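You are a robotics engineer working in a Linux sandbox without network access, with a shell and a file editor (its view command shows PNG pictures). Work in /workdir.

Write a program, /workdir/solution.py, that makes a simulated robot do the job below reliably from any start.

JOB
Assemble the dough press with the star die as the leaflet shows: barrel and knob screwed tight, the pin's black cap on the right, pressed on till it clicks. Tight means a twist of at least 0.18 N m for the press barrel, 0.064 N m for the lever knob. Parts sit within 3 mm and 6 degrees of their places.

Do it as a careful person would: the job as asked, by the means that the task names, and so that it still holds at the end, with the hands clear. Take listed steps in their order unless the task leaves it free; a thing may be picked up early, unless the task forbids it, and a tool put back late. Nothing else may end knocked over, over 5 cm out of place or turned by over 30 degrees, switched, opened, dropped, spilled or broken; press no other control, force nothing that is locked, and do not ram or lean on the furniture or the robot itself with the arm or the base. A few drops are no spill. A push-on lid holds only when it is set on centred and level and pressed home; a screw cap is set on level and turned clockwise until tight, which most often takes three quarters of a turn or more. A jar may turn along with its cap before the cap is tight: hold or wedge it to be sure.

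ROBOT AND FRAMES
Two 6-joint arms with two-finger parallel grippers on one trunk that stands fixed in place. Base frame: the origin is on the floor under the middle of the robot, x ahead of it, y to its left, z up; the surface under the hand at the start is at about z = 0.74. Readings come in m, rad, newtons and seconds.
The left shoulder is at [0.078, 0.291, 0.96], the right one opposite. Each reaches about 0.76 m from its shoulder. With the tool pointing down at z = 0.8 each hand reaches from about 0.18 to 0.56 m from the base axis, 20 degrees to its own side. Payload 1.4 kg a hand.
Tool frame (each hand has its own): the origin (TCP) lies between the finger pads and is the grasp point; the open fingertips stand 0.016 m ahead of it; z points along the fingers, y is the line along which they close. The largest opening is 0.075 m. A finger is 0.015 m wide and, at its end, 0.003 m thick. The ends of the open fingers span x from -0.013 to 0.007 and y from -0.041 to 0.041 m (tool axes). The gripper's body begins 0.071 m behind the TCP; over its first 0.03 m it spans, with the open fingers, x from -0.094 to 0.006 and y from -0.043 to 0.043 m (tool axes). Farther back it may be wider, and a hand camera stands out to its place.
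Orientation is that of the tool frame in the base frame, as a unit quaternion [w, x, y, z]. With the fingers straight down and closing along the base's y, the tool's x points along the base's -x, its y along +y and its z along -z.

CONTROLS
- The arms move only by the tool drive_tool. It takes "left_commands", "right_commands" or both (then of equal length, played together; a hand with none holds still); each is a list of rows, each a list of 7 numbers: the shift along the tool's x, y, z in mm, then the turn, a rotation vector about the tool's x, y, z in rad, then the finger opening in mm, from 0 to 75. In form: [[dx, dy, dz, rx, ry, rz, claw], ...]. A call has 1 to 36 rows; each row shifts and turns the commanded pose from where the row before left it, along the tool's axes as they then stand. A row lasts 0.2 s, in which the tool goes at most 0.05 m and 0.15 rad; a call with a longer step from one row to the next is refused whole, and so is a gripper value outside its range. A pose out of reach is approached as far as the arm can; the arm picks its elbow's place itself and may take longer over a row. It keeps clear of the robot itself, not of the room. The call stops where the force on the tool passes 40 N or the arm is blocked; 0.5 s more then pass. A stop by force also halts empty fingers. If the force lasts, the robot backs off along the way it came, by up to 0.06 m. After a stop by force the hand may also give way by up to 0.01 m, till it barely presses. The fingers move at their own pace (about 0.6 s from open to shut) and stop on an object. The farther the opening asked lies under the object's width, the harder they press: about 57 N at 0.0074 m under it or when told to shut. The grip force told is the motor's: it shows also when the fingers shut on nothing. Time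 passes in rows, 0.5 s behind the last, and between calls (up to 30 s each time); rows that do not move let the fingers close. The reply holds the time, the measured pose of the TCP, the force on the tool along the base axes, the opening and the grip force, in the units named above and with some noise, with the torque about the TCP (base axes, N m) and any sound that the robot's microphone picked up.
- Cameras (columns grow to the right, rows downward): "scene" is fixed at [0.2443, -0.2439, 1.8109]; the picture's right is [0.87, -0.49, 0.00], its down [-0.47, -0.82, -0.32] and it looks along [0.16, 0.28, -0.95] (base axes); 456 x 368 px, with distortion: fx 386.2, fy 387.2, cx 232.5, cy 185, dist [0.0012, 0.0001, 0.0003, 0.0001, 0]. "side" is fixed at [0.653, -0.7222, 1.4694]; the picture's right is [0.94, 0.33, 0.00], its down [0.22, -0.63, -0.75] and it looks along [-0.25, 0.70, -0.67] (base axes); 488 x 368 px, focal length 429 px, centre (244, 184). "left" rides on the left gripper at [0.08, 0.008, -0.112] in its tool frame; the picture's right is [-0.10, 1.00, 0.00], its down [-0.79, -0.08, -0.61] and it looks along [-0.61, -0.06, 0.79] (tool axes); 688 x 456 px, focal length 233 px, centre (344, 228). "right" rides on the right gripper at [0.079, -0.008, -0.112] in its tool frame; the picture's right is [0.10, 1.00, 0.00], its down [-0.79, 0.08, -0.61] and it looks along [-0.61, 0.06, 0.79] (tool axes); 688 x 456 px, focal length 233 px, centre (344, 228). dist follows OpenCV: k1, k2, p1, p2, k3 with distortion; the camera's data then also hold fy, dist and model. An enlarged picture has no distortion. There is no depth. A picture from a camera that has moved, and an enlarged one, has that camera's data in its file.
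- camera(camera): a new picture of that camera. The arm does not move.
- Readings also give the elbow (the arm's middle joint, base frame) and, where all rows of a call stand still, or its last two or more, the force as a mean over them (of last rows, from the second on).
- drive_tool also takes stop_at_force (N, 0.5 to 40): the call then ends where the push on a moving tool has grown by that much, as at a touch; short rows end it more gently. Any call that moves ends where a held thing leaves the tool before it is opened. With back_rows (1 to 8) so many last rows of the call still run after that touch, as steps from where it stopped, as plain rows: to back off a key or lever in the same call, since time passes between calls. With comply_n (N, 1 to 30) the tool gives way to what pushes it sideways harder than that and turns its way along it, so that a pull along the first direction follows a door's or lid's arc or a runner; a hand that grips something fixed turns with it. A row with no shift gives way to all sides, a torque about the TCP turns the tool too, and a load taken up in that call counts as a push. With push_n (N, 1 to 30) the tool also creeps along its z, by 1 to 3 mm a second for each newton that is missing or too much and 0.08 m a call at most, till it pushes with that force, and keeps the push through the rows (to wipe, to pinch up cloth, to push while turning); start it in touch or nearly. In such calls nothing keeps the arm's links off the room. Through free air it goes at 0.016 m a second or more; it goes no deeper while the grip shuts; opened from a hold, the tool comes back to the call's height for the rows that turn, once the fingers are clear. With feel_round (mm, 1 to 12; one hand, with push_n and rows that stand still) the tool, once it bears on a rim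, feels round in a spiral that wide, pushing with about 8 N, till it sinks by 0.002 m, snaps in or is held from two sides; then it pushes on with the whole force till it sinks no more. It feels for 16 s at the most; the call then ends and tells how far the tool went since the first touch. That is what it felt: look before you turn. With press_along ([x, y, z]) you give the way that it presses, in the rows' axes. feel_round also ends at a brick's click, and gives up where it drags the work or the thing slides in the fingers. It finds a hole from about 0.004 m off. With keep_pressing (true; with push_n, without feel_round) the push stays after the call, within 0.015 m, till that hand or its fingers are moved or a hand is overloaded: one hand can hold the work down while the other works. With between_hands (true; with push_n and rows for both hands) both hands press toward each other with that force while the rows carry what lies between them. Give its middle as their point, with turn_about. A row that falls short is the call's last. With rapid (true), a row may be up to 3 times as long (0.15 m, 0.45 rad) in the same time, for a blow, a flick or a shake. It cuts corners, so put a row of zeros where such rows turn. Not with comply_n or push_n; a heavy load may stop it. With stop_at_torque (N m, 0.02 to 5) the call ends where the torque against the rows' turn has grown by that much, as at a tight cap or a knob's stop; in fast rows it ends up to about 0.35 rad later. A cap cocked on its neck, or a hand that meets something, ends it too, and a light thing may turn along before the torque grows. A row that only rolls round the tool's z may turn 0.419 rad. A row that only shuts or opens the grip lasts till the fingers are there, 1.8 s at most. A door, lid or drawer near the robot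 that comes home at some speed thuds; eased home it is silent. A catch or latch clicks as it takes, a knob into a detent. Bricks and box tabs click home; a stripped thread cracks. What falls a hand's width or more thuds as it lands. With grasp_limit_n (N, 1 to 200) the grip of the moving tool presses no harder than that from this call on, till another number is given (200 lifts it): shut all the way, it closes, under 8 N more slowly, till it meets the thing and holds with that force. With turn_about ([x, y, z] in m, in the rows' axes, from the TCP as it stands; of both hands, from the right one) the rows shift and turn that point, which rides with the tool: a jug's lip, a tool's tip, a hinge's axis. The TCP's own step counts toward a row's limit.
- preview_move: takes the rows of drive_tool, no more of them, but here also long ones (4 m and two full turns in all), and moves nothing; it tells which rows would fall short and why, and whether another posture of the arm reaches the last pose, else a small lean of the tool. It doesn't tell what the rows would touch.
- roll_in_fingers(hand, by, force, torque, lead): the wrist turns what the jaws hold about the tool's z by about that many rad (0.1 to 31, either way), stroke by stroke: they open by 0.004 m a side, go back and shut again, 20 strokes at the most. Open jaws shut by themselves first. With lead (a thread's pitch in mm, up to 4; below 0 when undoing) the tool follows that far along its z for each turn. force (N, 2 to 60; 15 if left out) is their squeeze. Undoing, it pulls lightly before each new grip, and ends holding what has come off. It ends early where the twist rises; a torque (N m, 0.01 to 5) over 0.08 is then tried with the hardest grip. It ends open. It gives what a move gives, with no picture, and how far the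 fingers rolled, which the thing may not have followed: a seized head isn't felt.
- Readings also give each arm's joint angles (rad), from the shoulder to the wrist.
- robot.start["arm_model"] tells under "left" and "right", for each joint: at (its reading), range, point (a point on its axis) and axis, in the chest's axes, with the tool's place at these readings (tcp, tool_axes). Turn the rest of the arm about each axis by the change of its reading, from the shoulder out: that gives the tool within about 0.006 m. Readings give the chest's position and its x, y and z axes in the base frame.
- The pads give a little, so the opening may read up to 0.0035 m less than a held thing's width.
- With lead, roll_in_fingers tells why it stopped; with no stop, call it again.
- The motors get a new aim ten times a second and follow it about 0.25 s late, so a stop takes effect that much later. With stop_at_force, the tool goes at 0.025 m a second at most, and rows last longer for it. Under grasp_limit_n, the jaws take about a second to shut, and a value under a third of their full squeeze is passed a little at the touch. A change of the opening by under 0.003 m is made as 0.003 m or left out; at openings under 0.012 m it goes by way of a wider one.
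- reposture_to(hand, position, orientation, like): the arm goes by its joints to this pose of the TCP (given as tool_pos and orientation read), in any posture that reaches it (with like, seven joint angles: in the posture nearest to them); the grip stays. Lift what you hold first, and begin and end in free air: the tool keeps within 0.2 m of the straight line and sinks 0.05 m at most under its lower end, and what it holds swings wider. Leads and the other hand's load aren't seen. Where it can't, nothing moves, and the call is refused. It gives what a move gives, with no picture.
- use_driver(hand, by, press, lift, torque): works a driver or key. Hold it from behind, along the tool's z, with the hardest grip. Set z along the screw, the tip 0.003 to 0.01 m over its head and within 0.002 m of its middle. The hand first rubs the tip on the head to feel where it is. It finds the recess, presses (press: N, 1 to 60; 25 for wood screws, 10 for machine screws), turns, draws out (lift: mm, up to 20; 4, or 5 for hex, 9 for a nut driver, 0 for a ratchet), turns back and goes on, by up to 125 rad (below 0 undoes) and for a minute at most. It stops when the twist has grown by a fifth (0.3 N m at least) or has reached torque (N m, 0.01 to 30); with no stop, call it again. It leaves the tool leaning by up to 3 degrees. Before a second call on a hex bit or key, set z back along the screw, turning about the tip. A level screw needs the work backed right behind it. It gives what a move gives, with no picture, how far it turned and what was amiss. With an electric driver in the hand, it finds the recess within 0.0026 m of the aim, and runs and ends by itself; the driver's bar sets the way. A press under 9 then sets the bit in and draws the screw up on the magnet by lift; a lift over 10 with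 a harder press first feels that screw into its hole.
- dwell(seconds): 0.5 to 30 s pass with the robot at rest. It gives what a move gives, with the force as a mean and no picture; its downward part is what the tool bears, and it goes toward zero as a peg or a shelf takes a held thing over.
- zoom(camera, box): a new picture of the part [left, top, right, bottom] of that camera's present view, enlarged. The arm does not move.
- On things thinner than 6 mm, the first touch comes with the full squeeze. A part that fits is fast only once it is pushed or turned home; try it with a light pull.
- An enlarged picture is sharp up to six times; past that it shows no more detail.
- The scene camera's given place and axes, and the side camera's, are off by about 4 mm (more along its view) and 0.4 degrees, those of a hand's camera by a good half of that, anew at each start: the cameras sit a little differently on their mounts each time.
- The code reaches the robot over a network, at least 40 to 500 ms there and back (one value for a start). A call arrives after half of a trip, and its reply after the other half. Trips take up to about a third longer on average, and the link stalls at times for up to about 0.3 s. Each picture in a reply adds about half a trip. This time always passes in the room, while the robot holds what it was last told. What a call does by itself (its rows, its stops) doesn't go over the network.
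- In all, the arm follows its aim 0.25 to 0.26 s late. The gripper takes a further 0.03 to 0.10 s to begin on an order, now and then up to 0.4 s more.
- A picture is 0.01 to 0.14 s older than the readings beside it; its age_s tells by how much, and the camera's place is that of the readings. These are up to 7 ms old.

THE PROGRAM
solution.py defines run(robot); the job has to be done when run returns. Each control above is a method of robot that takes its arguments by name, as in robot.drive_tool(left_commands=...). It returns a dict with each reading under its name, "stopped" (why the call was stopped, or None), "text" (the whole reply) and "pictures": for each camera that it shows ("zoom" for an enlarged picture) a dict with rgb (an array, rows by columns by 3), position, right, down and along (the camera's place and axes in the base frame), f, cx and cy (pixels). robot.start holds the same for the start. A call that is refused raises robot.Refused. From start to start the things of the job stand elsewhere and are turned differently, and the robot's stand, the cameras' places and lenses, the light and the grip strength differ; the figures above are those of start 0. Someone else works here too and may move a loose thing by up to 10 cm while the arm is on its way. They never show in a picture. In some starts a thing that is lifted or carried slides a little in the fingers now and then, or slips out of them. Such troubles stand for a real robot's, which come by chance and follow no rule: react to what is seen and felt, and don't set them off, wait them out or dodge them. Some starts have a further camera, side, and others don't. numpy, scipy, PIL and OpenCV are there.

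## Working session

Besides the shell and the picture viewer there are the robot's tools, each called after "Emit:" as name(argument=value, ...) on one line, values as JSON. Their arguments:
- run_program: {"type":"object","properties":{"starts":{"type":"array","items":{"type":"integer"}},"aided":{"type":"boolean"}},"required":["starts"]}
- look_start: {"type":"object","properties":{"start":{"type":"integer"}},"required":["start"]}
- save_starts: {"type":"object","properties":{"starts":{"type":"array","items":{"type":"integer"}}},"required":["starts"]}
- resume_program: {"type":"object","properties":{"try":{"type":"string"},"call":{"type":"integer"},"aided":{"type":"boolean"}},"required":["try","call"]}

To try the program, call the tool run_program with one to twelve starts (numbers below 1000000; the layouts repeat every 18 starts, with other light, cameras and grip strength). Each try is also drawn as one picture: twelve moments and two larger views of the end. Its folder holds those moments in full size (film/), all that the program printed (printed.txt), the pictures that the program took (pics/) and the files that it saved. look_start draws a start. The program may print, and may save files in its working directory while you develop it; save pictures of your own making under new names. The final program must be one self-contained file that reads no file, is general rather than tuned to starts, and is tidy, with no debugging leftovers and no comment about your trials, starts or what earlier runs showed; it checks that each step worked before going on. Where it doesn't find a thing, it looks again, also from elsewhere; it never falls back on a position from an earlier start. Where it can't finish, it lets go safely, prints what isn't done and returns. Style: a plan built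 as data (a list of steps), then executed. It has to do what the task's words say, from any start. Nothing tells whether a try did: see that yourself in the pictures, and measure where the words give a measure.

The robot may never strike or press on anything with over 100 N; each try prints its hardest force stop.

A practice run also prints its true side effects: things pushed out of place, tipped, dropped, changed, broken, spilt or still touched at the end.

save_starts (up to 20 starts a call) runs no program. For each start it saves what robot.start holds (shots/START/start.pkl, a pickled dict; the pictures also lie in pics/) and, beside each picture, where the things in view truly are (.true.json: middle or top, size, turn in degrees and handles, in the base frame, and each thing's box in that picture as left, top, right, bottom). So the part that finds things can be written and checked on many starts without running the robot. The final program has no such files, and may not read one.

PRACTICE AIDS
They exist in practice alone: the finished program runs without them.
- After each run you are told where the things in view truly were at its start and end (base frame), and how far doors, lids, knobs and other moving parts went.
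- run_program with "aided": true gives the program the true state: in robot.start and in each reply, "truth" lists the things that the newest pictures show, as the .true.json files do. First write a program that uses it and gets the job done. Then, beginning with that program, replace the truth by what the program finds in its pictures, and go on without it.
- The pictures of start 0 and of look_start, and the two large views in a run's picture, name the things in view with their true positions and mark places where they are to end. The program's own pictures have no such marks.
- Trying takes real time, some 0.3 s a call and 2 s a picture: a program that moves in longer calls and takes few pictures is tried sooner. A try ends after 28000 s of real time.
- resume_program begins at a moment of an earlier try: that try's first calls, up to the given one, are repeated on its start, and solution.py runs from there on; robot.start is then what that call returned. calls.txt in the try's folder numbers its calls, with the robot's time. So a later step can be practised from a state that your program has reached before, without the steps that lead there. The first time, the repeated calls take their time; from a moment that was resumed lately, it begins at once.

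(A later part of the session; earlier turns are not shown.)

```bash
cd /workdir; cat src/a_head.py src/b_kin.py src/c_shapes.py src/d_parts.py
```

```text
"""Assembles the dough press. Lengths are in millimetres, angles in radians, poses are 4x4 matrices."""
import itertools
from contextlib import suppress

import cv2
import numpy as np
from scipy.ndimage import maximum_filter1d, median_filter, minimum_filter1d
from scipy.spatial import ConvexHull
from scipy.spatial.distance import cdist
from scipy.spatial.transform import Rotation

TABLE_Z = 740.0
EX, EY, EZ = np.eye(3)
DEG = np.pi / 180


class Trouble(Exception):
    """A step did not work."""


class NoWay(Trouble):
    """A planning function has found no way; it can be asked again when things stand otherwise."""

    def __init__(self, purpose, plan):
        super().__init__(f"no way to {purpose}")
        self.plan = plan


def planned(purpose, plan):
    result = plan()
    if result is None:
        raise NoWay(purpose, plan)
    return result


# ---------------------------------------------------------------- poses

def unit(v):
    v = np.asarray(v, float)
    return v / np.maximum(np.linalg.norm(v, axis=-1, keepdims=True), 1e-12)


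def pose(rotation=None, place=(0, 0, 0)):
    out = np.eye(4)
    if rotation is not None:
        out[:3, :3] = rotation
    out[:3, 3] = place
    return out


def shift(x=0.0, y=0.0, z=0.0):
    return pose(None, (x, y, z))


def turn(axis, angle=1.0):
    return pose(cv2.Rodrigues(np.asarray(axis, float) * angle)[0])


def turns(axis, angles):
    """A stack of turns about one unit axis."""
    angles, cross = np.asarray(angles, float)[..., None, None], np.zeros((4, 4))
    cross[:3, :3] = np.cross(np.eye(3), axis)
    return np.eye(4) + np.sin(angles) * cross + (1 - np.cos(angles)) * cross @ cross


def invert(a):
    return pose(a[:3, :3].T, -a[:3, :3].T @ a[:3, 3])


def carry(a, points):
    points = np.asarray(points, float)
    return points @ np.swapaxes(a[..., :3, :3], -1, -2) + (a[:, None, :3, 3] if a.ndim > 2 else a[:3, 3])


def rotvec(a):
    return Rotation.from_matrix(a[:3, :3]).as_rotvec()


def step_pose(v):
    """Pose of a shift v[:3] and a rotation vector v[3:]."""
    return pose(turn(v[3:6])[:3, :3], v[:3])


def step_between(a, b):
    d = invert(a) @ b
    return np.r_[d[:3, 3], rotvec(d)]


def blend(a, b, share):
    return a @ step_pose(step_between(a, b) * share)


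def yaw_of(a):
    return np.arctan2(a[1, 0], a[0, 0])


def wrap(angle):
    return (angle + np.pi) % (2 * np.pi) - np.pi


def angle_between(u, v):
    return np.arccos(np.clip(unit(u) @ unit(v), -1, 1))


def swing(u, v):
    """The least rotation that takes direction u to direction v."""
    return turn(unit(np.cross(u, v)), angle_between(u, v))


def on_table(x, y, yaw=0.0):
    return shift(x, y, TABLE_Z) @ turn(EZ, yaw)


def down(yaw=0.0, pitch=0.0, lean=0.0):
    """Tool pointing down with its body toward yaw; pitch swings the fingers that way, lean to the left of it."""
    return turn(EZ, yaw) @ turn(EX, lean) @ turn(EY, np.pi - pitch)


# ---------------------------------------------------------------- arm kinematics

SIDES = {"left": 1, "right": -1}
JOINT_LOW = np.array([-2.55, -1.536, -1.536, -1.536, -1.536, -2.059])
JOINT_HIGH = np.array([2.55, 2.059, 1.483, 1.536, 1.536, 2.059])
JOINT_AXES = np.array([EZ, EY, EY, EY, EZ, EX])
LINKS = np.array([[60, 0, 960], [20, 0, 0], [0, 0, 264], [245, 0, 60], [74, 0, 0], [0, 0, 0]], float)
WRIST_TO_TOOL = pose([[0, 0, 1], [0, 1, 0], [-1, 0, 0]], (166.3, 0, -44.0))


def joint_frames(hand, joints):
    """The frames behind each of the six joints, then the tool; joints may be a stack."""
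    frames, frame = [], shift(y=300 * SIDES[hand])
    for link, axis, angle in zip(LINKS, JOINT_AXES, np.transpose(joints)):
        frame = frame @ shift(*link) @ turns(axis, angle)
        frames.append(frame)
    return frames + [frame @ WRIST_TO_TOOL]


def tool_at(hand, joints):
    return joint_frames(hand, joints)[-1]


def joints_for(hand, tool):
    """Joint angles of the elbow-up posture for a tool pose or a stack of them; nan beyond the arm's length."""
    wrist = tool @ invert(WRIST_TO_TOOL)
    x, y, z = (wrist[..., :3, 3] - [60, 300 * SIDES[hand], 960]).T
    base = np.arctan2(y, x)
    r = turns(EZ, -base) @ wrist
    pitch, roll = np.arctan2(-r[..., 2, 0], r[..., 0, 0]), np.arctan2(-r[..., 1, 2], r[..., 1, 1])
    yaw = np.arcsin(np.clip(r[..., 1, 0], -1, 1))
    out, up = np.hypot(x, y) - 20 - 74 * np.cos(pitch), z + 74 * np.sin(pitch)
    upper, fore, span = 264.0, np.hypot(245, 60), np.hypot(out, up)
    with np.errstate(invalid="ignore"):
        shoulder = np.arctan2(out, up) - np.arccos((upper ** 2 + span ** 2 - fore ** 2) / (2 * upper * span))
        elbow = np.arccos((span ** 2 - upper ** 2 - fore ** 2) / (2 * upper * fore)) - np.arctan2(245, 60)
    return np.stack([base, shoulder, elbow, wrap(pitch - shoulder - elbow), yaw, roll], -1)


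def joint_room(joints):
    """How far the nearest joint is from its end; a nearly straight elbow or folded wrist counts as near its end."""
    rooms = np.minimum(joints - JOINT_LOW, JOINT_HIGH - joints).min(-1)
    rooms = np.minimum(rooms, np.minimum(0.5 * (joints[..., 2] + 1.1), 1.35 - np.abs(joints[..., 4])))
    return np.nan_to_num(rooms, nan=-1.0)


def jacobian(hand, joints, point):
    """Speed of a point that rides with the tool (m) and the tool's turning, for each joint's speed."""
    axes = [(frame[:3, :3] @ axis, frame[:3, 3]) for frame, axis in zip(joint_frames(hand, joints), JOINT_AXES)]
    return np.array([np.r_[np.cross(axis, point - origin) / 1000, axis] for axis, origin in axes]).T


# ---------------------------------------------------------------- shapes

ROOMY = 25.0


def along_line(a, b, step):
    n = max(int(np.linalg.norm(b - a) / step), 1)
    return a + ((np.arange(n) + 0.5) / n)[:, None] * (b - a), np.tile(unit(b - a), (n, 1))


def along_circle(radius, step):
    n = max(int(2 * np.pi * radius / step), 12)
    a = (np.arange(n) + 0.5) * 2 * np.pi / n
    return radius * np.c_[np.cos(a), np.sin(a), 0 * a], np.c_[-np.sin(a), np.cos(a), 0 * a]


def points_as_balls(points, radius=0.0):
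    return np.c_[points, np.full(len(points), radius)]


class Convex:
    """The hull of some corners; it hides and blocks things but has no edges to look for."""
    smooth = False

    def __init__(self, paint, corners):
        self.paint, self.corners = paint, np.array(corners, float)
        planes = ConvexHull(self.corners).equations
        self.planes = planes[np.unique(planes.round(4) + 0.0, axis=0, return_index=True)[1]]

    def hit(self, eye, rays):
        rate, height = rays @ self.planes[:, :3].T, self.planes[:, :3] @ eye + self.planes[:, 3]
        t = -height / np.where(np.abs(rate) < 1e-9, 1e-9, rate)
        enter, leave = np.where(rate < -1e-9, t, 0).max(1), np.where(rate < -1e-9, np.inf, t).min(1)
        return np.where(enter < leave, enter, np.inf)

    def distance(self, points):
        return (points @ self.planes[:, :3].T + self.planes[:, 3]).max(1)

    def balls(self):
        return points_as_balls(self.corners)

    def edges(self, eye, step):
        return []


class Block(Convex):
    """A box with slightly rounded edges."""

    def __init__(self, paint, x, y, z, rounding=0.5, plain=False):
        self.paint, self.rounding, self.plain = paint, rounding, plain
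        self.low, self.high = np.array([x, y, z], float).T
        self.corners = self.section = np.array(list(itertools.product(x, y, z)), float)
        self.planes = np.r_[np.c_[np.eye(3), -self.high], np.c_[-np.eye(3), self.low]]

    def distance(self, points):
        d = np.maximum(self.low - points, points - self.high)
        return np.linalg.norm(np.maximum(d, 0), axis=1) + np.minimum(d.max(1), 0)

    def balls(self):
        sides = [(a, b) for a, b in itertools.combinations(self.corners, 2) if (a != b).sum() == 1]
        return points_as_balls(np.concatenate([self.corners] + [along_line(a, b, 14)[0] for a, b in sides]))

    def edges(self, eye, step):
        out, core = [], (self.low + self.rounding, self.high - self.rounding)
        for k, i, j in itertools.product(range(3), (0, 1), (0, 1)) if not self.plain else ():
            u, v = (k + 1) % 3, (k + 2) % 3
            a, outward = core[0].copy(), np.zeros(3)
            a[u], a[v], outward[u], outward[v] = core[i][u], core[j][v], 2 * i - 1, 2 * j - 1
            b = a.copy()
            b[k] = core[1][k]
            facing = (eye - a)[[u, v]] * outward[[u, v]] > 0
            if not facing.any():
                continue
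            if not facing.all():
                across = np.cross(np.eye(3)[k], eye - a)
                outward = across * np.sign(across @ outward)
            points, tangents = along_line(a, b, step)
            out.append((points + self.rounding * unit(outward), tangents))
        return out


class Turned:
    """A body of revolution about its frame's z. The profile lists (radius, z); rims names those that show.

    A smooth one shows its rims only against the background.
    """

    def __init__(self, paint, profile, frame=None, rims=None, smooth=False):
        self.paint, self.profile, self.smooth = paint, np.array(profile, float), smooth
        self.frame = np.eye(4) if frame is None else frame
        self.back = invert(self.frame)
        self.rims = self.profile if rims is None else self.profile[list(rims)]
        self.spans = list(zip(self.profile, np.roll(self.profile, -1, 0)))
        self.radius, self.z = self.profile[:, 0].max(), (self.profile[:, 1].min(), self.profile[:, 1].max())
        r = self.radius
        self.corners = carry(self.frame, list(itertools.product((-r, r), (-r, r), self.z)))
        self.section = carry(self.frame, [(sign * r, 0, z) for r, z in self.profile for sign in (-1, 1)])

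    def hit(self, eye, rays):
        o, d = carry(self.back, eye), rays @ self.back[:3, :3].T
        dd, od, oo = (d[:, :2] ** 2).sum(1), d[:, :2] @ o[:2], o[:2] @ o[:2]
        nearest = np.full(len(d), np.inf)
        with np.errstate(all="ignore"):
            for (r0, z0), (r1, z1) in self.spans:
                if z0 == z1:
                    t = (z0 - o[2]) / d[:, 2]
                    square = oo + 2 * od * t + dd * t * t
                    found = [(t, (square - r0 * r0) * (square - r1 * r1) <= 0)]
                else:
                    slope = (r1 - r0) / (z1 - z0)
                    r, dr = r0 + slope * (o[2] - z0), slope * d[:, 2]
                    a, b, c = dd - dr * dr, od - r * dr, oo - r * r
                    root = np.sqrt(b * b - a * c)
                    found = [(t, (o[2] + t * d[:, 2] - z0) * (o[2] + t * d[:, 2] - z1) <= 0)
                             for t in ((-b - root) / a, (-b + root) / a)]
                for t, within in found:
                    nearest = np.where(within & (t > 0) & (t < nearest), t, nearest)
        return nearest

    def distance(self, points):
        p = carry(self.back, points)
        d = np.c_[np.hypot(p[:, 0], p[:, 1]) - self.radius, np.maximum(self.z[0] - p[:, 2], p[:, 2] - self.z[1])]
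        return np.linalg.norm(np.maximum(d, 0), axis=1) + np.minimum(d.max(1), 0)

    def balls(self):
        heights = np.linspace(*self.z, 2 + int((self.z[1] - self.z[0]) / 20))
        return points_as_balls(carry(self.frame, np.concatenate([along_circle(self.radius, 12)[0] + z * EZ for z in heights])))

    def edges(self, eye, step):
        o, out = carry(self.back, eye), []
        for r, z in self.rims:
            if r > 0:
                points, tangents = along_circle(r, step)
                out.append((points + z * EZ, tangents))
        for (r0, z0), (r1, z1) in self.spans:
            if z1 - z0 < 2 or r0 == 0:
                continue
            cos = (r0 + (r1 - r0) / (z1 - z0) * (o[2] - z0)) / max(np.hypot(o[0], o[1]), 1e-6)
            for sign in (-1, 1) if abs(cos) < 1 else ():
                a = np.arctan2(o[1], o[0]) + sign * np.arccos(cos)
                radial = np.array([np.cos(a), np.sin(a), 0])
                out.append(along_line(r0 * radial + z0 * EZ, r1 * radial + z1 * EZ, step))
        return [(carry(self.frame, p), t @ self.frame[:3, :3].T) for p, t in out]


class Body:
    """Shapes at a pose."""

    def __init__(self, shapes, at):
        self.shapes, self.at = shapes, at

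    def corners(self):
        return carry(self.at, np.concatenate([shape.corners for shape in self.shapes]))

    def balls(self):
        return carry_balls(self.at, np.concatenate([shape.balls() for shape in self.shapes]))

    def gaps(self, balls):
        """The free space between each ball and the body, as far as it is small."""
        points, out = carry(invert(self.at), balls[:, :3]), np.full(len(balls), ROOMY)
        for shape in self.shapes:
            reach = balls[:, 3:] + ROOMY
            near = np.flatnonzero(((points > shape.corners.min(0) - reach) & (points < shape.corners.max(0) + reach)).all(1))
            if len(near):
                out[near] = np.minimum(out[near], shape.distance(points[near]) - balls[near, 3])
        return out


def carry_balls(at, balls):
    centres = carry(at, balls[:, :3])
    return np.concatenate([centres, np.broadcast_to(balls[:, 3:], centres.shape[:-1] + (1,))], -1)


# ---------------------------------------------------------------- the parts and the hand

# The stand's frame lies under the middle of its base, with y toward the post and x to the leaflet's right.
BASE_TOP, NECK_TOP, SLOT_FLOOR, POST_TOP = 19.6, 83.9, 168.5, 194.0
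BASE_HALF = np.array([55, 107.5])
NECK_Y, POST_Y, POST_HALF, SLOT_HALF, SLOT_END = -7.8, (61.6, 97.2), 20.3, 8.45, 89.8
PIVOT, PIN_SHAFT = np.array([0, 77.8, 179.5]), 54.2
STUD = np.array([0, -69.8, 22.0])

# Each loose part has its frame under the middle of its foot, with z along its axis.
SHAPES = {
    "stand": [Block("wood", (-55, 55), (-107.5, 107.5), (2.7, BASE_TOP), 2.0),
              Block("wood", (-20.1, 20.1), POST_Y, (BASE_TOP, SLOT_FLOOR), 1.2),
              Block("wood", (-POST_HALF, -SLOT_HALF), POST_Y, (SLOT_FLOOR, POST_TOP), 0.8),
              Block("wood", (SLOT_HALF, POST_HALF), POST_Y, (SLOT_FLOOR, POST_TOP), 0.8),
              Block("wood", (-SLOT_HALF, SLOT_HALF), (SLOT_END, POST_Y[1]), (SLOT_FLOOR, POST_TOP)),
              Block("white", (-30.9, 30.9), (-38.6, POST_Y[0]), (60, 71.9)),
              Turned("white", [(14.8, 71.9), (21.9, 71.9), (21.9, 83), (16.5, NECK_TOP), (14.8, 82.4)], shift(y=NECK_Y), (2, 4)),
              Block("white", (28.5, 35.5), (-39.5, 26.5), (BASE_TOP, 25.6), plain=True),
              Block("white", (-35.5, -28.5), (-39.5, 26.5), (BASE_TOP, 25.6), plain=True),
              Block("white", (-28.5, 28.5), (20.3, 26.5), (BASE_TOP, 25.6), plain=True)],
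    "dish": [Turned("rust", [(0, 0), (26.8, 0), (27, 21.4), (24.9, 21.4), (24.9, 2.5), (0, 2.5)], rims=(1, 2, 3))],
    "die": [Turned("yellow", [(0, 0), (14.4, 0), (14.4, 6), (21.5, 6), (21.5, 14), (20.5, 15), (0, 15)], rims=(3, 4, 5))],
    "barrel": [Turned("blue", [(22.8, 0), (27, 0), (27, 22), (24.6, 25), (24.6, 69.7), (18, 69.7), (18, 20), (22.8, 20)],
                      rims=(0, 1, 4, 5))],
    "piston": [Turned("white", [(0, 0), (16, 0), (17.4, 1.5), (17.4, 42), (12.1, 42), (12.1, 72), (9, 75), (0, 75)],
                      rims=(1, 2, 3, 5, 6))],
    "lever": [Block("green", (-7.95, 7.95), (-84, 84), (0, STUD[2]), 0.9),
              Turned("steel", [(0, 0), (3.9, 0), (3.9, 10.7), (0, 10.7)], shift(*STUD), (2,))],
    "pin": [Turned("steel", [(0, -0.3), (2.45, -0.3), (4, 1.2), (4, PIN_SHAFT), (0, PIN_SHAFT)], rims=(1, 2)),
            Turned("orange", [(0, PIN_SHAFT), (9.85, PIN_SHAFT), (10.85, PIN_SHAFT + 1), (10.85, 68.1), (8.9, 70), (0, 70)],
                   rims=(1, 2, 3, 4))],
    "cap": [Turned("black", [(0, 0), (9.8, 0), (10.8, 1), (10.8, 16.1), (9, 18.1), (0, 18.1)], rims=(1, 2, 3, 4))],
    "knob": [Turned("red", [(0, 0), (8.8, 0), (14.7, 5.4), (17.1, 12.3), (17.1, 21.3), (14.9, 28.2), (9.2, 33.3), (0, 33.3)],
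                    smooth=True)],
    "block": [Block("wood", (-22, 22), (-22, 22), (0, 44.7), 1.0)],
}
SHAPES["noodle die"] = [Turned("purple", SHAPES["die"][0].profile, rims=(3, 4, 5))]


def resting(name, degrees):
    """The pose of a part that is tilted about its y and touches a level surface, with its middle over the origin."""
    tilt = turn(EY, degrees * DEG)
    points = carry(tilt, np.concatenate([shape.section for shape in SHAPES[name]]))
    return shift(-carry(tilt, telltale(name).corners.mean(0))[0], 0, -points[:, 2].min()) @ tilt


def telltale(name):
    """The shape by whose paint a thing is sought."""
    return SHAPES[name][-1 if name == "pin" else 0]


# How the things rest when they are laid out, in the order in which they are sought, and how they may after a fall.
UPRIGHT, REVERSED, IN_BLOCK = np.eye(4), turn(EZ, np.pi), shift(z=5)
RESTS = {"stand": [UPRIGHT], "pin": [IN_BLOCK, resting("pin", 82.6)], "block": [UPRIGHT], "dish": [UPRIGHT], "die": [UPRIGHT],
         "barrel": [UPRIGHT, resting("barrel", 93)], "piston": [UPRIGHT, resting("piston", 90)], "lever": [UPRIGHT],
         "cap": [UPRIGHT], "knob": [UPRIGHT], "noodle die": [UPRIGHT]}
TOPPLED = {name: [resting(name, tilt) for tilt in tilts] for name, tilts in
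           {"barrel": [180], "lever": [90, -90], "cap": [90, 180], "knob": [42, 71, 90, 109, 138, 180]}.items()}


def nearest_rest(name, at):
    return max(RESTS[name] + TOPPLED.get(name, []), key=lambda rest: rest[2, :3] @ at[2, :3])


def is_round(name, at):
    """Whether a thing at this pose looks the same from all sides."""
    return isinstance(SHAPES[name][0], Turned) and abs(at[2, 2]) > 0.99


def showing(name, at):
    """A loose thing without the piece of it that is sunk in its block."""
    return Body(SHAPES[name][1:] if name == "pin" and at[2, 2] > 0.9 else SHAPES[name], at)


# Where each part ends, in the stand's frame.
SEATS = {
    "dish": shift(0, -7, BASE_TOP),
    "die": shift(0, NECK_Y, NECK_TOP - 6),
    "barrel": shift(0, NECK_Y, 74.2),
    "piston": shift(0, NECK_Y, NECK_TOP + 9),
    "lever": shift(0, SLOT_END - 84, SLOT_FLOOR),
    "pin": shift(*PIVOT) @ turn(EY, -90 * DEG) @ shift(z=POST_HALF - PIN_SHAFT),
    "cap": shift(*PIVOT) @ turn(EY, 90 * DEG) @ shift(z=POST_HALF),
    "knob": shift(0, SLOT_END - 84, SLOT_FLOOR) @ shift(*STUD),
}

# How far each part may be off its seat once it is in: shifts (mm) and turns (degrees) in its own frame.
PLAY = {"dish": ((2, 4, 0.3), (0.5, 0.5, 0)), "die": ((0.7, 0.7, 2), (2, 2, 0)), "barrel": ((0.7, 0.7, 2), (1.5, 1.5, 0)),
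        "piston": ((0.7, 0.7, 4), (1, 1, 0)), "lever": ((0.5, 2.5, 0.4), (0.7, 0.5, 2)), "pin": ((0.5, 0.5, 3), (1, 1, 0)),
        "cap": ((0.5, 0.5, 3), (1, 1, 0)), "knob": ((0.6, 0.6, 2), (1, 1, 0))}
STEPS_OUT = {"dish": -12 * EY, "lever": -8 * EY, "pin": 12 * EZ}

# Sections of a finger: z, its x from and to, and its thickness at these two edges.
FINGER = np.array([(16, -6.5, 5.5, 3, 3), (-19, -40, 6, 6, 14), (-43, -86, 6, 10, 26), (-66, -92, 6, 14, 33)], float)
HAND_BALLS = np.array([(x, y, -80, 18) for x in (-82, -57, -32, -7) for y in (-34, -11, 11, 34)]
                      + [(-75, y, -95, 22) for y in (-14, 14)] + [(-44, 0, z, 38) for z in (-110, -140, -170)]
                      + [(x, 0, -122, 14) for x in (5, 25, 45, 65)] + [(88, 0, -123, 27)], float)


def finger_section(z):
    low, high, thin, thick = [np.interp(-z, -FINGER[:, 0], column) for column in FINGER[:, 1:].T]
    return np.array([(low, 0, z), (high, 0, z), (high, thick, z), (low, thin, z)])


def finger_skin():
    points = []
    for z in (16, 10, 4, -3, -11, -21, -33, -45, -56, -66):
        corners = finger_section(z)
        for a, b in zip(corners, np.roll(corners, -1, 0)):
            points += list(np.linspace(a, b, 1 + int(np.linalg.norm(b - a) / (11 - z / 8)), endpoint=False))
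    return np.array(points)


FINGER_SKIN = finger_skin()


def hand_balls(gap):
    """Balls that cover the hand, in the tool frame, with its fingers this far apart."""
    skin = np.c_[FINGER_SKIN + [0, gap / 2, 0], np.clip(-FINGER_SKIN[:, 2] / 20, 0, 3)]
    return np.r_[skin, skin * [1, -1, 1, 1], HAND_BALLS]


def hand_shapes(gap):
    """The hand as far as it hides things from its own camera."""
    pieces = [np.r_[finger_section(a), finger_section(b)] + [0, gap / 2, 0] for a, b in zip(FINGER[:, 0], FINGER[1:, 0])]
    return ([Convex("hand", piece * [1, sign, 1]) for sign in (-1, 1) for piece in pieces]
            + [Block("hand", (-96, 8), (-48, 48), (-101, -64), plain=True)])


def link_balls(frames):
    """Balls that cover the links, for a stack of joint frames."""
    local = [(1, [(0, 0, z, 48) for z in (130, 200, 264)]), (2, [(x, 0, 55, 50) for x in (50, 115, 180, 245)]),
             (3, [(40, 0, 40, 48), (74, 0, 65, 48), (74, 0, 0, 45)])]
    return np.concatenate([carry_balls(frames[i], np.array(balls, float)) for i, balls in local], -2)


# The robot's own plate and pole with the margin that it keeps from them, and the wall with its door on the left.
ROOM = Body([Block("hand", (-60, 167), (-410, 410), (820, 917)), Block("hand", (-55, 55), (-55, 55), (897, 1500)),
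             Block("white", (-400, 1000), (468, 600), (0, 1800)), Block("white", (-400, 200), (395, 600), (995, 1050))],
            np.eye(4))
```

```bash
cd /workdir; cat src/e_vision.py src/f_arms.py
```

```text
# ---------------------------------------------------------------- pictures

# Each paint as log(red / green), log(blue / green) and log brightness, all relative to the table top.
PAINTS = {"table": (0.0, 0.0, 0.0), "wood": (0.36, -0.5, -0.25), "white": (0.15, -0.11, 0.15),
          "rust": (0.78, -0.68, -0.8), "orange": (0.78, -0.9, -0.35), "yellow": (0.3, -1.4, -0.3),
          "green": (-0.55, -0.52, -0.8), "red": (1.22, -0.1, -0.75), "blue": (-0.55, 0.5, -0.65),
          "purple": (0.47, 0.55, -0.4), "black": (0.1, -0.05, -1.45), "steel": (0.15, -0.1, -0.3),
          "hand": (0.1, -0.05, -1.1)}
PAINT_INDEX = {name: i for i, name in enumerate(PAINTS)}
PAINT_VALUES = np.array(list(PAINTS.values()))
GREY = np.array([0.13, -0.09])


def colour_features(rgb):
    log = np.log(rgb + 8.0)
    return np.stack([log[..., 0] - log[..., 1], log[..., 2] - log[..., 1], log.mean(-1)], -1)


def likeness(features, paint, palest=0.35):
    """From 0 to 1: how well colours (relative to the table) agree with paints, which gloss pales and shade darkens."""
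    tint, wanted = features[..., :2] - GREY, paint[..., :2] - GREY
    square = (wanted ** 2).sum(-1)
    share = np.clip((tint * wanted).sum(-1) / np.maximum(square, 1e-6), palest, 1.5)
    off = ((tint - share[..., None] * wanted) ** 2).sum(-1) / (0.09 + 0.15 * share * np.sqrt(square)) ** 2
    light = features[..., 2] - np.clip(features[..., 2], paint[..., 2] - 1.0, np.maximum(paint[..., 2] + 0.45, -0.45))
    return np.exp(-0.5 * (off + (light / 0.3) ** 2))


class View:
    """A picture with its pinhole camera; at is the camera's pose (x right, y down, z along)."""

    def __init__(self, picture, table=None):
        self.rgb = picture["rgb"].astype(np.float32)
        axes = np.array([picture["right"], picture["down"], picture["along"]]).T
        self.at = pose(Rotation.from_matrix(axes).as_matrix(), 1000 * np.array(picture["position"]))
        self.f = np.array([picture["f"], picture.get("fy", picture["f"])])
        self.centre = np.array([picture["cx"], picture["cy"]]) - 0.5
        self.size = np.array(self.rgb.shape[1::-1])
        self.table = self.table_colour() if table is None else table

    def table_colour(self):
        pixels = self.pixels(list(itertools.product(range(240, 500, 8), range(-400, 400, 8), [TABLE_Z])))
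        features = colour_features(self.sample(pixels[None, self.inside(pixels)])[0])
        features = features[features[:, 2] > np.percentile(features[:, 2], 80) - 0.5]
        blueness = features[:, 1] - features[:, 0]
        return np.median(features[blueness > np.percentile(blueness, 30)], 0)

    @property
    def eye(self):
        return self.at[:3, 3]

    def pixels(self, points):
        p = carry(invert(self.at), points)
        return self.centre + self.f * p[..., :2] / np.maximum(p[..., 2:], 1.0)

    def rays(self, pixels):
        p = (np.asarray(pixels, float) - self.centre) / self.f
        return unit(np.concatenate([p, np.ones_like(p[..., :1])], -1)) @ self.at[:3, :3].T

    def at_height(self, pixels, z):
        rays = self.rays(pixels)
        return self.eye + rays * ((z - self.eye[2]) / np.minimum(rays[..., 2:], -1e-3))

    def inside(self, pixels, border=3):
        return ((pixels > border) & (pixels < self.size - 1 - border)).all(-1)

    def sample(self, pixels):
        return cv2.remap(self.rgb, pixels.astype(np.float32), None, cv2.INTER_LINEAR, borderMode=cv2.BORDER_REPLICATE)

    def features(self, rgb):
        return colour_features(rgb) - self.table

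    def cast(self, bodies, pixels):
        """For each pixel the distance to the nearest of the bodies' shapes, that shape's number and its paint."""
        rays = self.rays(pixels)
        depth, number, paint = np.full(len(rays), np.inf), np.full(len(rays), -1), np.zeros(len(rays), int)
        numbers = itertools.count()
        for body in bodies:
            eye, local = carry(invert(body.at), self.eye), rays @ body.at[:3, :3]
            for shape, index in zip(body.shapes, numbers):
                middle = shape.corners.mean(0)
                room = ((middle - eye) ** 2).sum() - ((shape.corners - middle) ** 2).sum(1).max()
                near = np.flatnonzero(local @ (middle - eye) > (np.sqrt(room) if room > 0 else -np.inf))
                if len(near):
                    t = shape.hit(eye, local[near])
                    first = near[t < depth[near]]
                    depth[first], number[first], paint[first] = t[t < depth[near]], index, PAINT_INDEX[shape.paint]
        return depth, number, paint

    def cover(self, body, others):
        """How well the picture has a body's colours where it should show, and the share of it that should."""
        pixels = self.pixels(body.corners())
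        low, high = np.clip(pixels.min(0), -self.size, 2 * self.size), np.clip(pixels.max(0), -self.size, 2 * self.size)
        grid = np.stack(np.meshgrid(*np.linspace(low, high, 44).T), -1).reshape(-1, 2)
        whole = (self.cast([body], grid)[1] >= 0).sum()
        _, number, paint = self.cast([body] + others, grid)
        shown = (number >= 0) & (number < len(body.shapes)) & self.inside(grid)
        if shown.sum() < 5:
            return 0.0, 0.0
        paint = paint[shown]
        likes = likeness(self.features(self.sample(grid[None, shown])[0]), PAINT_VALUES[paint])
        return float(np.average(likes, weights=(np.bincount(paint)[paint] + 3.0) ** -0.8)), shown.sum() / whole


def colourless_contrast(paints, inner, outer):
    """Before a wall or the leaflet, white parts stand out by their brightness alone, and steel by its dark rim."""
    lighter = (outer - inner)[..., 2] / 0.12
    contrast = np.abs(lighter) * (paints == PAINT_INDEX["white"])[:, None] + lighter * (paints == PAINT_INDEX["steel"])[:, None]
    return contrast * np.clip((outer[..., 0] - outer[..., 1] - 0.08) / 0.1, 0, 1)


class Outline:
    """The edges of a body that a view should show, and how strongly the picture has them at offsets beside."""

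    def __init__(self, view, body, others, reach, spacing=4.0):
        eye = carry(invert(body.at), view.eye)
        step = max(spacing * np.linalg.norm(body.corners().mean(0) - view.eye) / view.f[0], 0.6)
        points, tangents, owners = map(np.concatenate, zip(*[(p, t, np.full(len(p), i)) for i, shape in enumerate(body.shapes)
                                                             for p, t in shape.edges(eye, step)]))
        world = carry(body.at, points)
        pixels = view.pixels(world)
        normals = unit(view.pixels(carry(body.at, points + 0.1 * tangents)) - pixels)[:, ::-1] * [1, -1]
        keep = view.inside(pixels) & ((world - view.eye) @ view.at[:3, 2] > 20)
        points, tangents, world, pixels, normals, owners = (each[keep] for each in (points, tangents, world, pixels, normals, owners))
        depth, number, paint = (found.reshape(3, -1) for found in
                                view.cast([body] + others, np.concatenate([pixels + k * normals for k in (-2.5, 0, 2.5)])))
        ahead, own = np.linalg.norm(world - view.eye, axis=1) - depth, number == owners
        convex, smooth, steel = np.array([(isinstance(shape, Convex), shape.smooth, shape.paint == "steel")
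                                          for shape in body.shapes])[owners].T
        keep = ((ahead[1] < 1.0) | (own[1] & convex)) & ((ahead < 6) | own).all(0) & own.any(0) & ~(smooth & own.all(0))
        self.view, self.reach = view, reach
        self.points, self.pixels, self.normals = points[keep], pixels[keep], normals[keep]
        self.paints = paint[[0, 2]][:, keep]
        # The gleam along a steel shaft mimics its sides, whereas the rims of its end can be trusted.
        steel, end = steel[keep], (steel & (np.abs(tangents[:, 2]) < 0.5))[keep]
        self.by_brightness = (self.paints[0] == self.paints[1]) | end
        self.worth = np.where(end, 1.5, np.where(self.by_brightness | steel, 0.3, 1.0))
        self.scores, self.offsets = self.search() if keep.any() else np.zeros((2, 0, 2 * reach + 1))

    def search(self):
        steps = np.arange(-self.reach - 3, self.reach + 4)
        line = self.pixels[:, None] + steps[:, None] * self.normals[:, None]
        tangents = self.normals[:, None, ::-1] * [1, -1]
        rgb = np.mean([self.view.sample(line + k * tangents) for k in (-2, -1, 0, 1, 2)], 0)
        slope = np.linalg.norm(rgb[:, 2:] - rgb[:, :-2], axis=2)
        before, peak, after = slope[:, 1:-3], slope[:, 2:-2], slope[:, 3:-1]
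        offsets = steps[3:-3] + np.clip(0.5 * (after - before) / np.maximum(2 * peak - before - after, 1e-3), -0.5, 0.5)
        features = self.view.features(0.5 * (rgb[:, 1:] + rgb[:, :-1]))
        a, b = features[:, :-5], features[:, 5:]
        paint_a, paint_b = PAINT_VALUES[self.paints][:, :, None]
        fits = [np.where((index == 0)[:, None], np.maximum(likeness(f, p), 0.7 * (1 - likeness(f, other))), likeness(f, p, 0.2))
                for index, f, p, other in ((self.paints[0], a, paint_a, paint_b), (self.paints[1], b, paint_b, paint_a))]
        wanted = paint_b - paint_a
        wanted[..., 2] *= np.where(np.linalg.norm(wanted[..., :2], axis=-1) < 0.45, 0.2, 0.0)
        change = ((b - a) * [1, 1, 0.3] * unit(wanted)).sum(2) / (0.05 + 0.15 * np.linalg.norm(wanted, axis=-1))
        for own, beyond, inner, outer in ((*self.paints, a, b), (*self.paints[::-1], b, a)):
            change = np.maximum(change, colourless_contrast(own, inner, outer) * (beyond == 0)[:, None])
        contrast = np.where(self.by_brightness[:, None], np.abs(b - a)[..., 2] / 0.08, change)
        scores = (0.25 + 0.75 * np.sqrt(fits[0] * fits[1])) * np.clip(contrast, 0, 1) * peak / (peak + 5)
        scores *= peak / np.maximum(cv2.dilate(peak, np.ones((1, 7))), 1e-3)
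        return scores * (peak >= before) * (peak > after) * self.view.inside(line[:, 3:-3], 1), offsets

    def moved(self, at):
        """How far the edges lie from where they were sought if the body is at this pose."""
        return ((self.view.pixels(carry(at, self.points)) - self.pixels) * self.normals).sum(1)

    def rates(self, at, modes):
        base = self.moved(at)
        return np.stack([(self.moved(at @ step_pose(0.01 * mode)) - base) * 100 for mode in modes], 1)

    def nearest(self, moved, width):
        gaps = self.offsets - moved[:, None]
        merit = self.scores * np.exp(-0.5 * (gaps / width) ** 2)
        best = np.arange(len(gaps)), merit.argmax(1)
        return gaps[best], merit[best]


def freedom(shifts, turns, frame=None):
    """Ways a body may be off, one row for each: shifts (mm) and turns (degrees) about a frame given in the body's."""
    frame = np.eye(4) if frame is None else frame
    sizes = np.r_[np.broadcast_to(shifts, 3), np.broadcast_to(turns, 3) * DEG]
    return np.array([1000 * step_between(np.eye(4), frame @ step_pose(0.001 * row) @ invert(frame))
                     for row in np.diag(sizes) if row.any()])


def on_its_support(body, shifts, turns):
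    """The freedom of a body that stays on the level surface under it."""
    return freedom((shifts, shifts, 0), (0, 0, turns), invert(body.at) @ shift(*body.corners().mean(0)))


def around(bodies, margin):
    corners = np.concatenate([body.corners() for body in bodies])
    return np.concatenate([corners + step for step in margin * np.r_[np.eye(3), -np.eye(3)]])


class Fit:
    """The pose at which a body's edges best meet those in some views."""

    def __init__(self, views, body, modes, others=(), search=True, start=0.0):
        self.views, self.shapes, self.modes, self.others = views, body.shapes, modes, list(others)
        self.guess, self.amounts, self.support, self.count = body.at, np.zeros(len(modes)) + start, 0.0, 0
        self.covariance = np.eye(len(modes))
        if search:
            self.search()
        for reach, widths in ((8, (4, 3, 2, 2)), (5, (2, 1.5, 1.2, 1, 1))):
            self.refine(reach, widths)
        self.cover, self.shown = views[0].cover(Body(self.shapes, self.at), self.others)
        self.merit = self.support * self.cover ** 0.5
        self.good = self.support > 0.42 and self.count > 15 and self.cover > (0.4 if self.support < 0.7 else 0.25)
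        self.likely = self.good or self.count > 15 and (self.support > 0.65 or self.support > 0.3 and self.cover > 0.6)

    @property
    def at(self):
        return self.guess @ step_pose(self.amounts @ self.modes)

    @property
    def remaining(self):
        return self.modes.T @ self.covariance @ self.modes

    def outlines(self, reach, spacing=4.0):
        found = [Outline(view, Body(self.shapes, self.at), self.others, reach, spacing) for view in self.views]
        return [o for o in found if len(o.points) > 3]

    def search(self):
        """Tries many poses within the body's freedom, in rounds that close in on the best."""
        rng = np.random.default_rng(0)
        for spread in (1.0, 0.4):
            outlines = self.outlines(36, 6.0)
            if not outlines:
                return
            rates = np.concatenate([o.rates(self.at, self.modes) for o in outlines])
            scores = np.concatenate([o.scores * o.worth[:, None] for o in outlines]).astype(np.float32)
            scores = np.pad(scores, ((0, 0), (12, 12)))
            tries, typical = np.zeros((1, len(self.modes))), np.sqrt((rates ** 2).sum(1).mean())
            for size in spread * np.array([1.0, 0.4, 0.15]):
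                blur = float(np.clip(0.2 * size * typical, 1.2, 4.0))
                soft = cv2.GaussianBlur(scores, (0, 1), blur) * blur * 2.5
                tries = np.r_[tries, tries[rng.integers(len(tries), size=1500)] + size * rng.normal(size=(1500, len(self.modes)))]
                columns = np.clip(np.rint(tries @ rates.T).astype(int) + 48, 0, 96)
                merit = np.minimum(soft, 0.8)[np.arange(len(soft)), columns].mean(1)
                tries = tries[np.argsort(0.004 * ((tries + self.amounts) ** 2).sum(1) - merit)[:12]]
            self.amounts = self.amounts + tries[0]

    def refine(self, reach, widths):
        outlines = self.outlines(reach)
        if not outlines:
            self.support = 0.0
            return
        rates = np.concatenate([o.rates(self.at, self.modes) for o in outlines])
        worth = np.concatenate([o.worth for o in outlines])
        for width in widths:
            gaps, merit = map(np.concatenate, zip(*[o.nearest(o.moved(self.at), width) for o in outlines]))
            weights = merit * worth / (1.5 * width) ** 2
            self.covariance = np.linalg.inv(rates.T @ (rates * weights[:, None]) + np.eye(len(self.modes)))
            self.amounts = self.amounts + self.covariance @ (rates.T @ (weights * gaps) - self.amounts)
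        self.support, self.count = float(np.average(np.minimum(merit / 0.4, 1), weights=worth)), len(worth)


# ---------------------------------------------------------------- where the hands truly are

def root(covariance):
    """Rows whose sum, each taken a normally distributed number of times, has this covariance."""
    return np.linalg.cholesky(covariance).T


def spread(shifts, turns_in_degrees):
    return np.diag(np.r_[np.broadcast_to(shifts, 3), np.broadcast_to(turns_in_degrees, 3) * DEG] ** 2)


class Calibration:
    """A Kalman filter for what the readings miss, fed by views of the stand.

    For each arm it holds the joints' offsets and gains, the foot's place and the camera's mount; then the stand's place.
    """
    ARM_SPREAD = np.r_[np.array([1, 1, 1, 2.5, 2, 2.5]) * DEG, [0.012] * 6, 7, 7, 3, 2.2, 2.2, 2.2, [0.25 * DEG] * 3]
    TYPICAL_JOINTS = np.array([0, 0.7, -0.2, 0.8, 0, 0])
    SLICES = {"left": slice(0, 21), "right": slice(21, 42)}

    def __init__(self):
        self.begin(np.eye(4))

    def begin(self, stand):
        """Knows nothing but the stand's pose."""
        self.state = np.zeros(45)
        self.covariance = sum(self.surprise(0, hand) for hand in SIDES)
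        self.set_stand(stand, 1.0)

    def surprise(self, stand, hand=None):
        """The covariance of a shift of the stand by some mm, and of an arm of which nothing is known."""
        spreads = np.r_[np.zeros(42), stand, stand, stand / 100]
        if hand:
            spreads[self.SLICES[hand]] = self.ARM_SPREAD
        return np.diag(spreads ** 2)

    def frames(self, hand, joints, state=None):
        own = (self.state if state is None else state)[self.SLICES[hand]]
        true_joints = joints + own[:6] + own[6:12] * (joints - self.TYPICAL_JOINTS)
        return [shift(*own[12:15]) @ frame for frame in joint_frames(hand, true_joints)]

    def joints(self, hand, tool):
        """What the joints read when the tool truly is at this pose."""
        own = self.state[self.SLICES[hand]]
        return (joints_for(hand, shift(*-own[12:15]) @ tool) - own[:6] + own[6:12] * self.TYPICAL_JOINTS) / (1 + own[6:12])

    def camera(self, arm, state=None):
        own = (self.state if state is None else state)[self.SLICES[arm.hand]]
        return self.frames(arm.hand, arm.joints, state)[-1] @ arm.mount @ step_pose(own[15:21])

    def set_stand(self, at, doubt):
        self.state[42:] = at[0, 3], at[1, 3], yaw_of(at)
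        self.covariance[42:], self.covariance[:, 42:] = 0, 0
        self.doubt_stand(doubt)

    def doubt_stand(self, doubt):
        self.covariance += self.surprise(doubt)

    def stand(self, state=None):
        return on_table(*(self.state if state is None else state)[42:])

    def rates(self, sight):
        """How a pose in a camera's frame, given as a function of the state, changes with the state."""
        base = sight(self.state)
        return np.array([step_between(base, sight(self.state + step)) for step in 1e-4 * np.eye(45)]).T * 1e4

    def doubt(self, sight, surprise):
        rates = self.rates(sight)
        return rates @ (self.covariance + surprise) @ rates.T + spread(0.7, 0.2)

    def learn(self, sight, seen, doubt, remaining, surprise):
        """Takes in a seen pose, whose covariance was doubt before the fit and is remaining after it."""
        rates, before = self.rates(sight), self.state
        gain = (self.covariance + surprise) @ rates.T @ np.linalg.inv(doubt)
        for _ in range(3):
            self.state = before + gain @ (step_between(sight(self.state), seen) + rates @ (self.state - before))
        self.covariance += surprise - gain @ (doubt - remaining) @ gain.T


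# ---------------------------------------------------------------- the arms

OPEN = 75.0
STIFFNESS = np.array([80, 80, 80, 10, 10, 10])


class Lag:
    """How far each joint rests behind its aim: a bias, and the trail of its friction against its last motion."""

    def __init__(self):
        self.state = np.c_[np.zeros(6), [0.005, 0.012, 0.009, 0.008, 0.006, 0.006]]
        self.covariance = np.tile(np.diag([0.008, 0.003]) ** 2, (6, 1, 1))

    def at(self, signs):
        return self.state[:, 0] + signs * self.state[:, 1]

    def doubt_bias(self):
        self.covariance[:, 0, 0] += 0.015 ** 2

    def forget_bias(self):
        self.state[:, 0], self.covariance[:, 0], self.covariance[:, :, 0] = 0, 0, 0
        self.covariance[:, 0, 0] = 0.006 ** 2

    def learn(self, signs, moved, lags):
        surprises = lags - self.at(signs)
        for j in np.flatnonzero((signs * moved > 0.002) | (signs * surprises > 0.004)):
            rates, doubt = np.array([1, signs[j]]), self.covariance[j] + np.eye(2) * 0.001 ** 2
            variance = rates @ doubt @ rates + 0.0035 ** 2
            gain = doubt @ rates / variance
            self.state[j] += gain * np.clip(surprises[j], -2.5 * variance ** 0.5, 2.5 * variance ** 0.5)
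            self.covariance[j] = doubt - np.outer(gain, rates @ doubt)
        self.state = np.clip(self.state, [-0.03, 0.002], [0.03, 0.026])


class Arm:
    """An arm's readings and the joint angles it was last told (aim), which are only roughly known while it is adrift.

    It may carry a part, by one of that part's holds; load is its body in the tool frame.
    To get free of the work, it spreads its fingers to opening and goes straight to exit.
    """

    def __init__(self, hand, start, calibration):
        self.hand, self.calibration, self.lag = hand, calibration, Lag()
        self.read(start)
        self.aim, self.claw, self.opening, self.exit = self.joints, OPEN, OPEN, None
        self.part, self.hold, self.load, self.adrift = None, None, None, True
        view = View(start["pictures"][hand])
        self.mount, self.field = invert(tool_at(hand, self.joints)) @ view.at, 0.95 * view.centre / view.f

    def read(self, reply):
        side, self.readings = SIDES[self.hand], reply[self.hand + "_joint angles"]
        joints = (np.delete(self.readings, 2) - np.pi / 2 * np.array([0, 0, 1, 0, 1, 0])) * [-side, 1, 1, 1, side, -side]
        place = tool_at(self.hand, joints)[:3, 3]
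        rates = jacobian(self.hand, joints, place)[:3]
        self.joints = joints + np.linalg.pinv(rates) @ (reply[self.hand + "_tool_pos"] - place / 1000)
        self.gap = 1000 * reply[self.hand + "_finger_gap"]
        self.force, self.torque = np.array(reply[self.hand + "_force"]), np.array(reply[self.hand + "_torque"])

    @property
    def tool(self):
        return self.calibration.frames(self.hand, self.joints)[-1]

    @property
    def engaged(self):
        return self.exit is not None

    @property
    def tip(self):
        """The point of the held part that goes in first, in the tool frame."""
        return carry(self.load.at, (0, 72 if self.part == "lever" else 0, 0))

    def joints_for(self, tool):
        return self.calibration.joints(self.hand, tool)

    def balls(self, joints, gap=None, load=None):
        """For a stack of postures, the balls that cover the arm, its hand and a load."""
        frames = self.calibration.frames(self.hand, np.atleast_2d(joints))
        carried = hand_balls(max(self.gap, self.claw) if gap is None else gap)
        carried = carried if load is None else np.r_[carried, load.balls()]
        return np.concatenate([carry_balls(frames[-1], carried), link_balls(frames)], 1)

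    def gaps(self, balls, joints=None):
        """The free space between each ball and this arm, as it stands or in another posture."""
        own = self.balls(self.joints if joints is None else joints, load=self.load)[0]
        own = np.r_[own[own[:, 3] > 5], own[own[:, 3] <= 5][::5] + [0, 0, 0, 5]]
        out, reach = np.full(len(balls), ROOMY), balls[:, 3:] + 50 + ROOMY
        near = np.flatnonzero(((balls[:, :3] > own[:, :3].min(0) - reach) & (balls[:, :3] < own[:, :3].max(0) + reach)).all(1))
        if len(near):
            out[near] = np.minimum((cdist(balls[near, :3], own[:, :3]) - own[:, 3]).min(1) - balls[near, 3], ROOMY)
        return out

    def line(self, tool, pace=10.0, about=(0, 0, 0)):
        """Postures, one a row, that take a point of the tool straight to its place at that pose, pace mm a row."""
        a, b = self.tool @ shift(*about), tool @ shift(*about)
        step = step_between(a, b)
        count = int(max(np.linalg.norm(step[:3]), 250 * np.linalg.norm(step[3:])) / pace) + 1
        return self.joints_for(np.array([a @ step_pose(step * (i + 1) / count) for i in range(count)]) @ invert(shift(*about)))

    def lead(self, path, knock=0.0):
        """Aims that make the joints follow a path in spite of friction, and the way in which each turns last.

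        Slight knocks keep slow joints from sticking.
        """
        path = np.r_[[self.joints], path]
        signs = np.sign(np.diff(path, axis=0)) * (np.ptp(path, axis=0) > 0.002)
        signs = np.r_[signs[:1], signs]
        aims = path + self.lag.at(signs)
        if knock:
            aims = np.r_[aims + knock * signs * (-1) ** np.arange(len(aims))[::-1, None], aims[-1:]]
        return aims, signs[-1]

    def strain(self, joints, force, about=(0, 0, 0), torque=(0, 0, 0)):
        """How far the aim has to lie beyond a posture for a point of the tool to exert a force (base axes)."""
        rates = jacobian(self.hand, joints, carry(tool_at(self.hand, joints), about))
        return rates.T @ np.r_[force, torque] / STIFFNESS

    def paced(self, aims):
        """The aims, with more between them where a step is too long for a row."""
        aims = np.r_[[self.aim], aims]
        while (counts := (row_lengths(self.hand, aims) / 49).astype(int) + 1).max() > 1:
            aims = np.concatenate([aims[:1]] + [np.linspace(a, b, count + 1)[1:] for a, b, count in zip(aims, aims[1:], counts)])
        return aims[1:]

    def rows(self, aims):
        tools = tool_at(self.hand, np.r_[[self.aim], aims])
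        return [[*map(float, step_between(a, b)), float(self.claw)] for a, b in zip(tools, tools[1:])]


def row_lengths(hand, postures):
    """The tool's steps between postures in mm, with turns counted as the robot limits them."""
    tools = tool_at(hand, postures)
    steps = np.array([step_between(a, b) for a, b in zip(tools, tools[1:])])
    return np.maximum(np.linalg.norm(steps[:, :3], axis=1), 333 * np.linalg.norm(steps[:, 3:], axis=1))


def eased(hand, postures, pace):
    """Postures, one a row, that lead through the given ones with a soft start and stop, at most pace mm a row."""
    fine = np.concatenate([postures[:1]] + [np.linspace(a, b, 13)[1:] for a, b in zip(postures, postures[1:])])
    way = np.r_[0, np.cumsum(row_lengths(hand, fine) + 1e-6)]
    speeds = np.ones(int(way[-1] / pace) + 2)
    speeds[[0, -1]] = 0.5
    marks = np.cumsum(speeds) / speeds.sum() * way[-1]
    return np.stack([np.interp(marks, way, column) for column in fine.T], 1)
```

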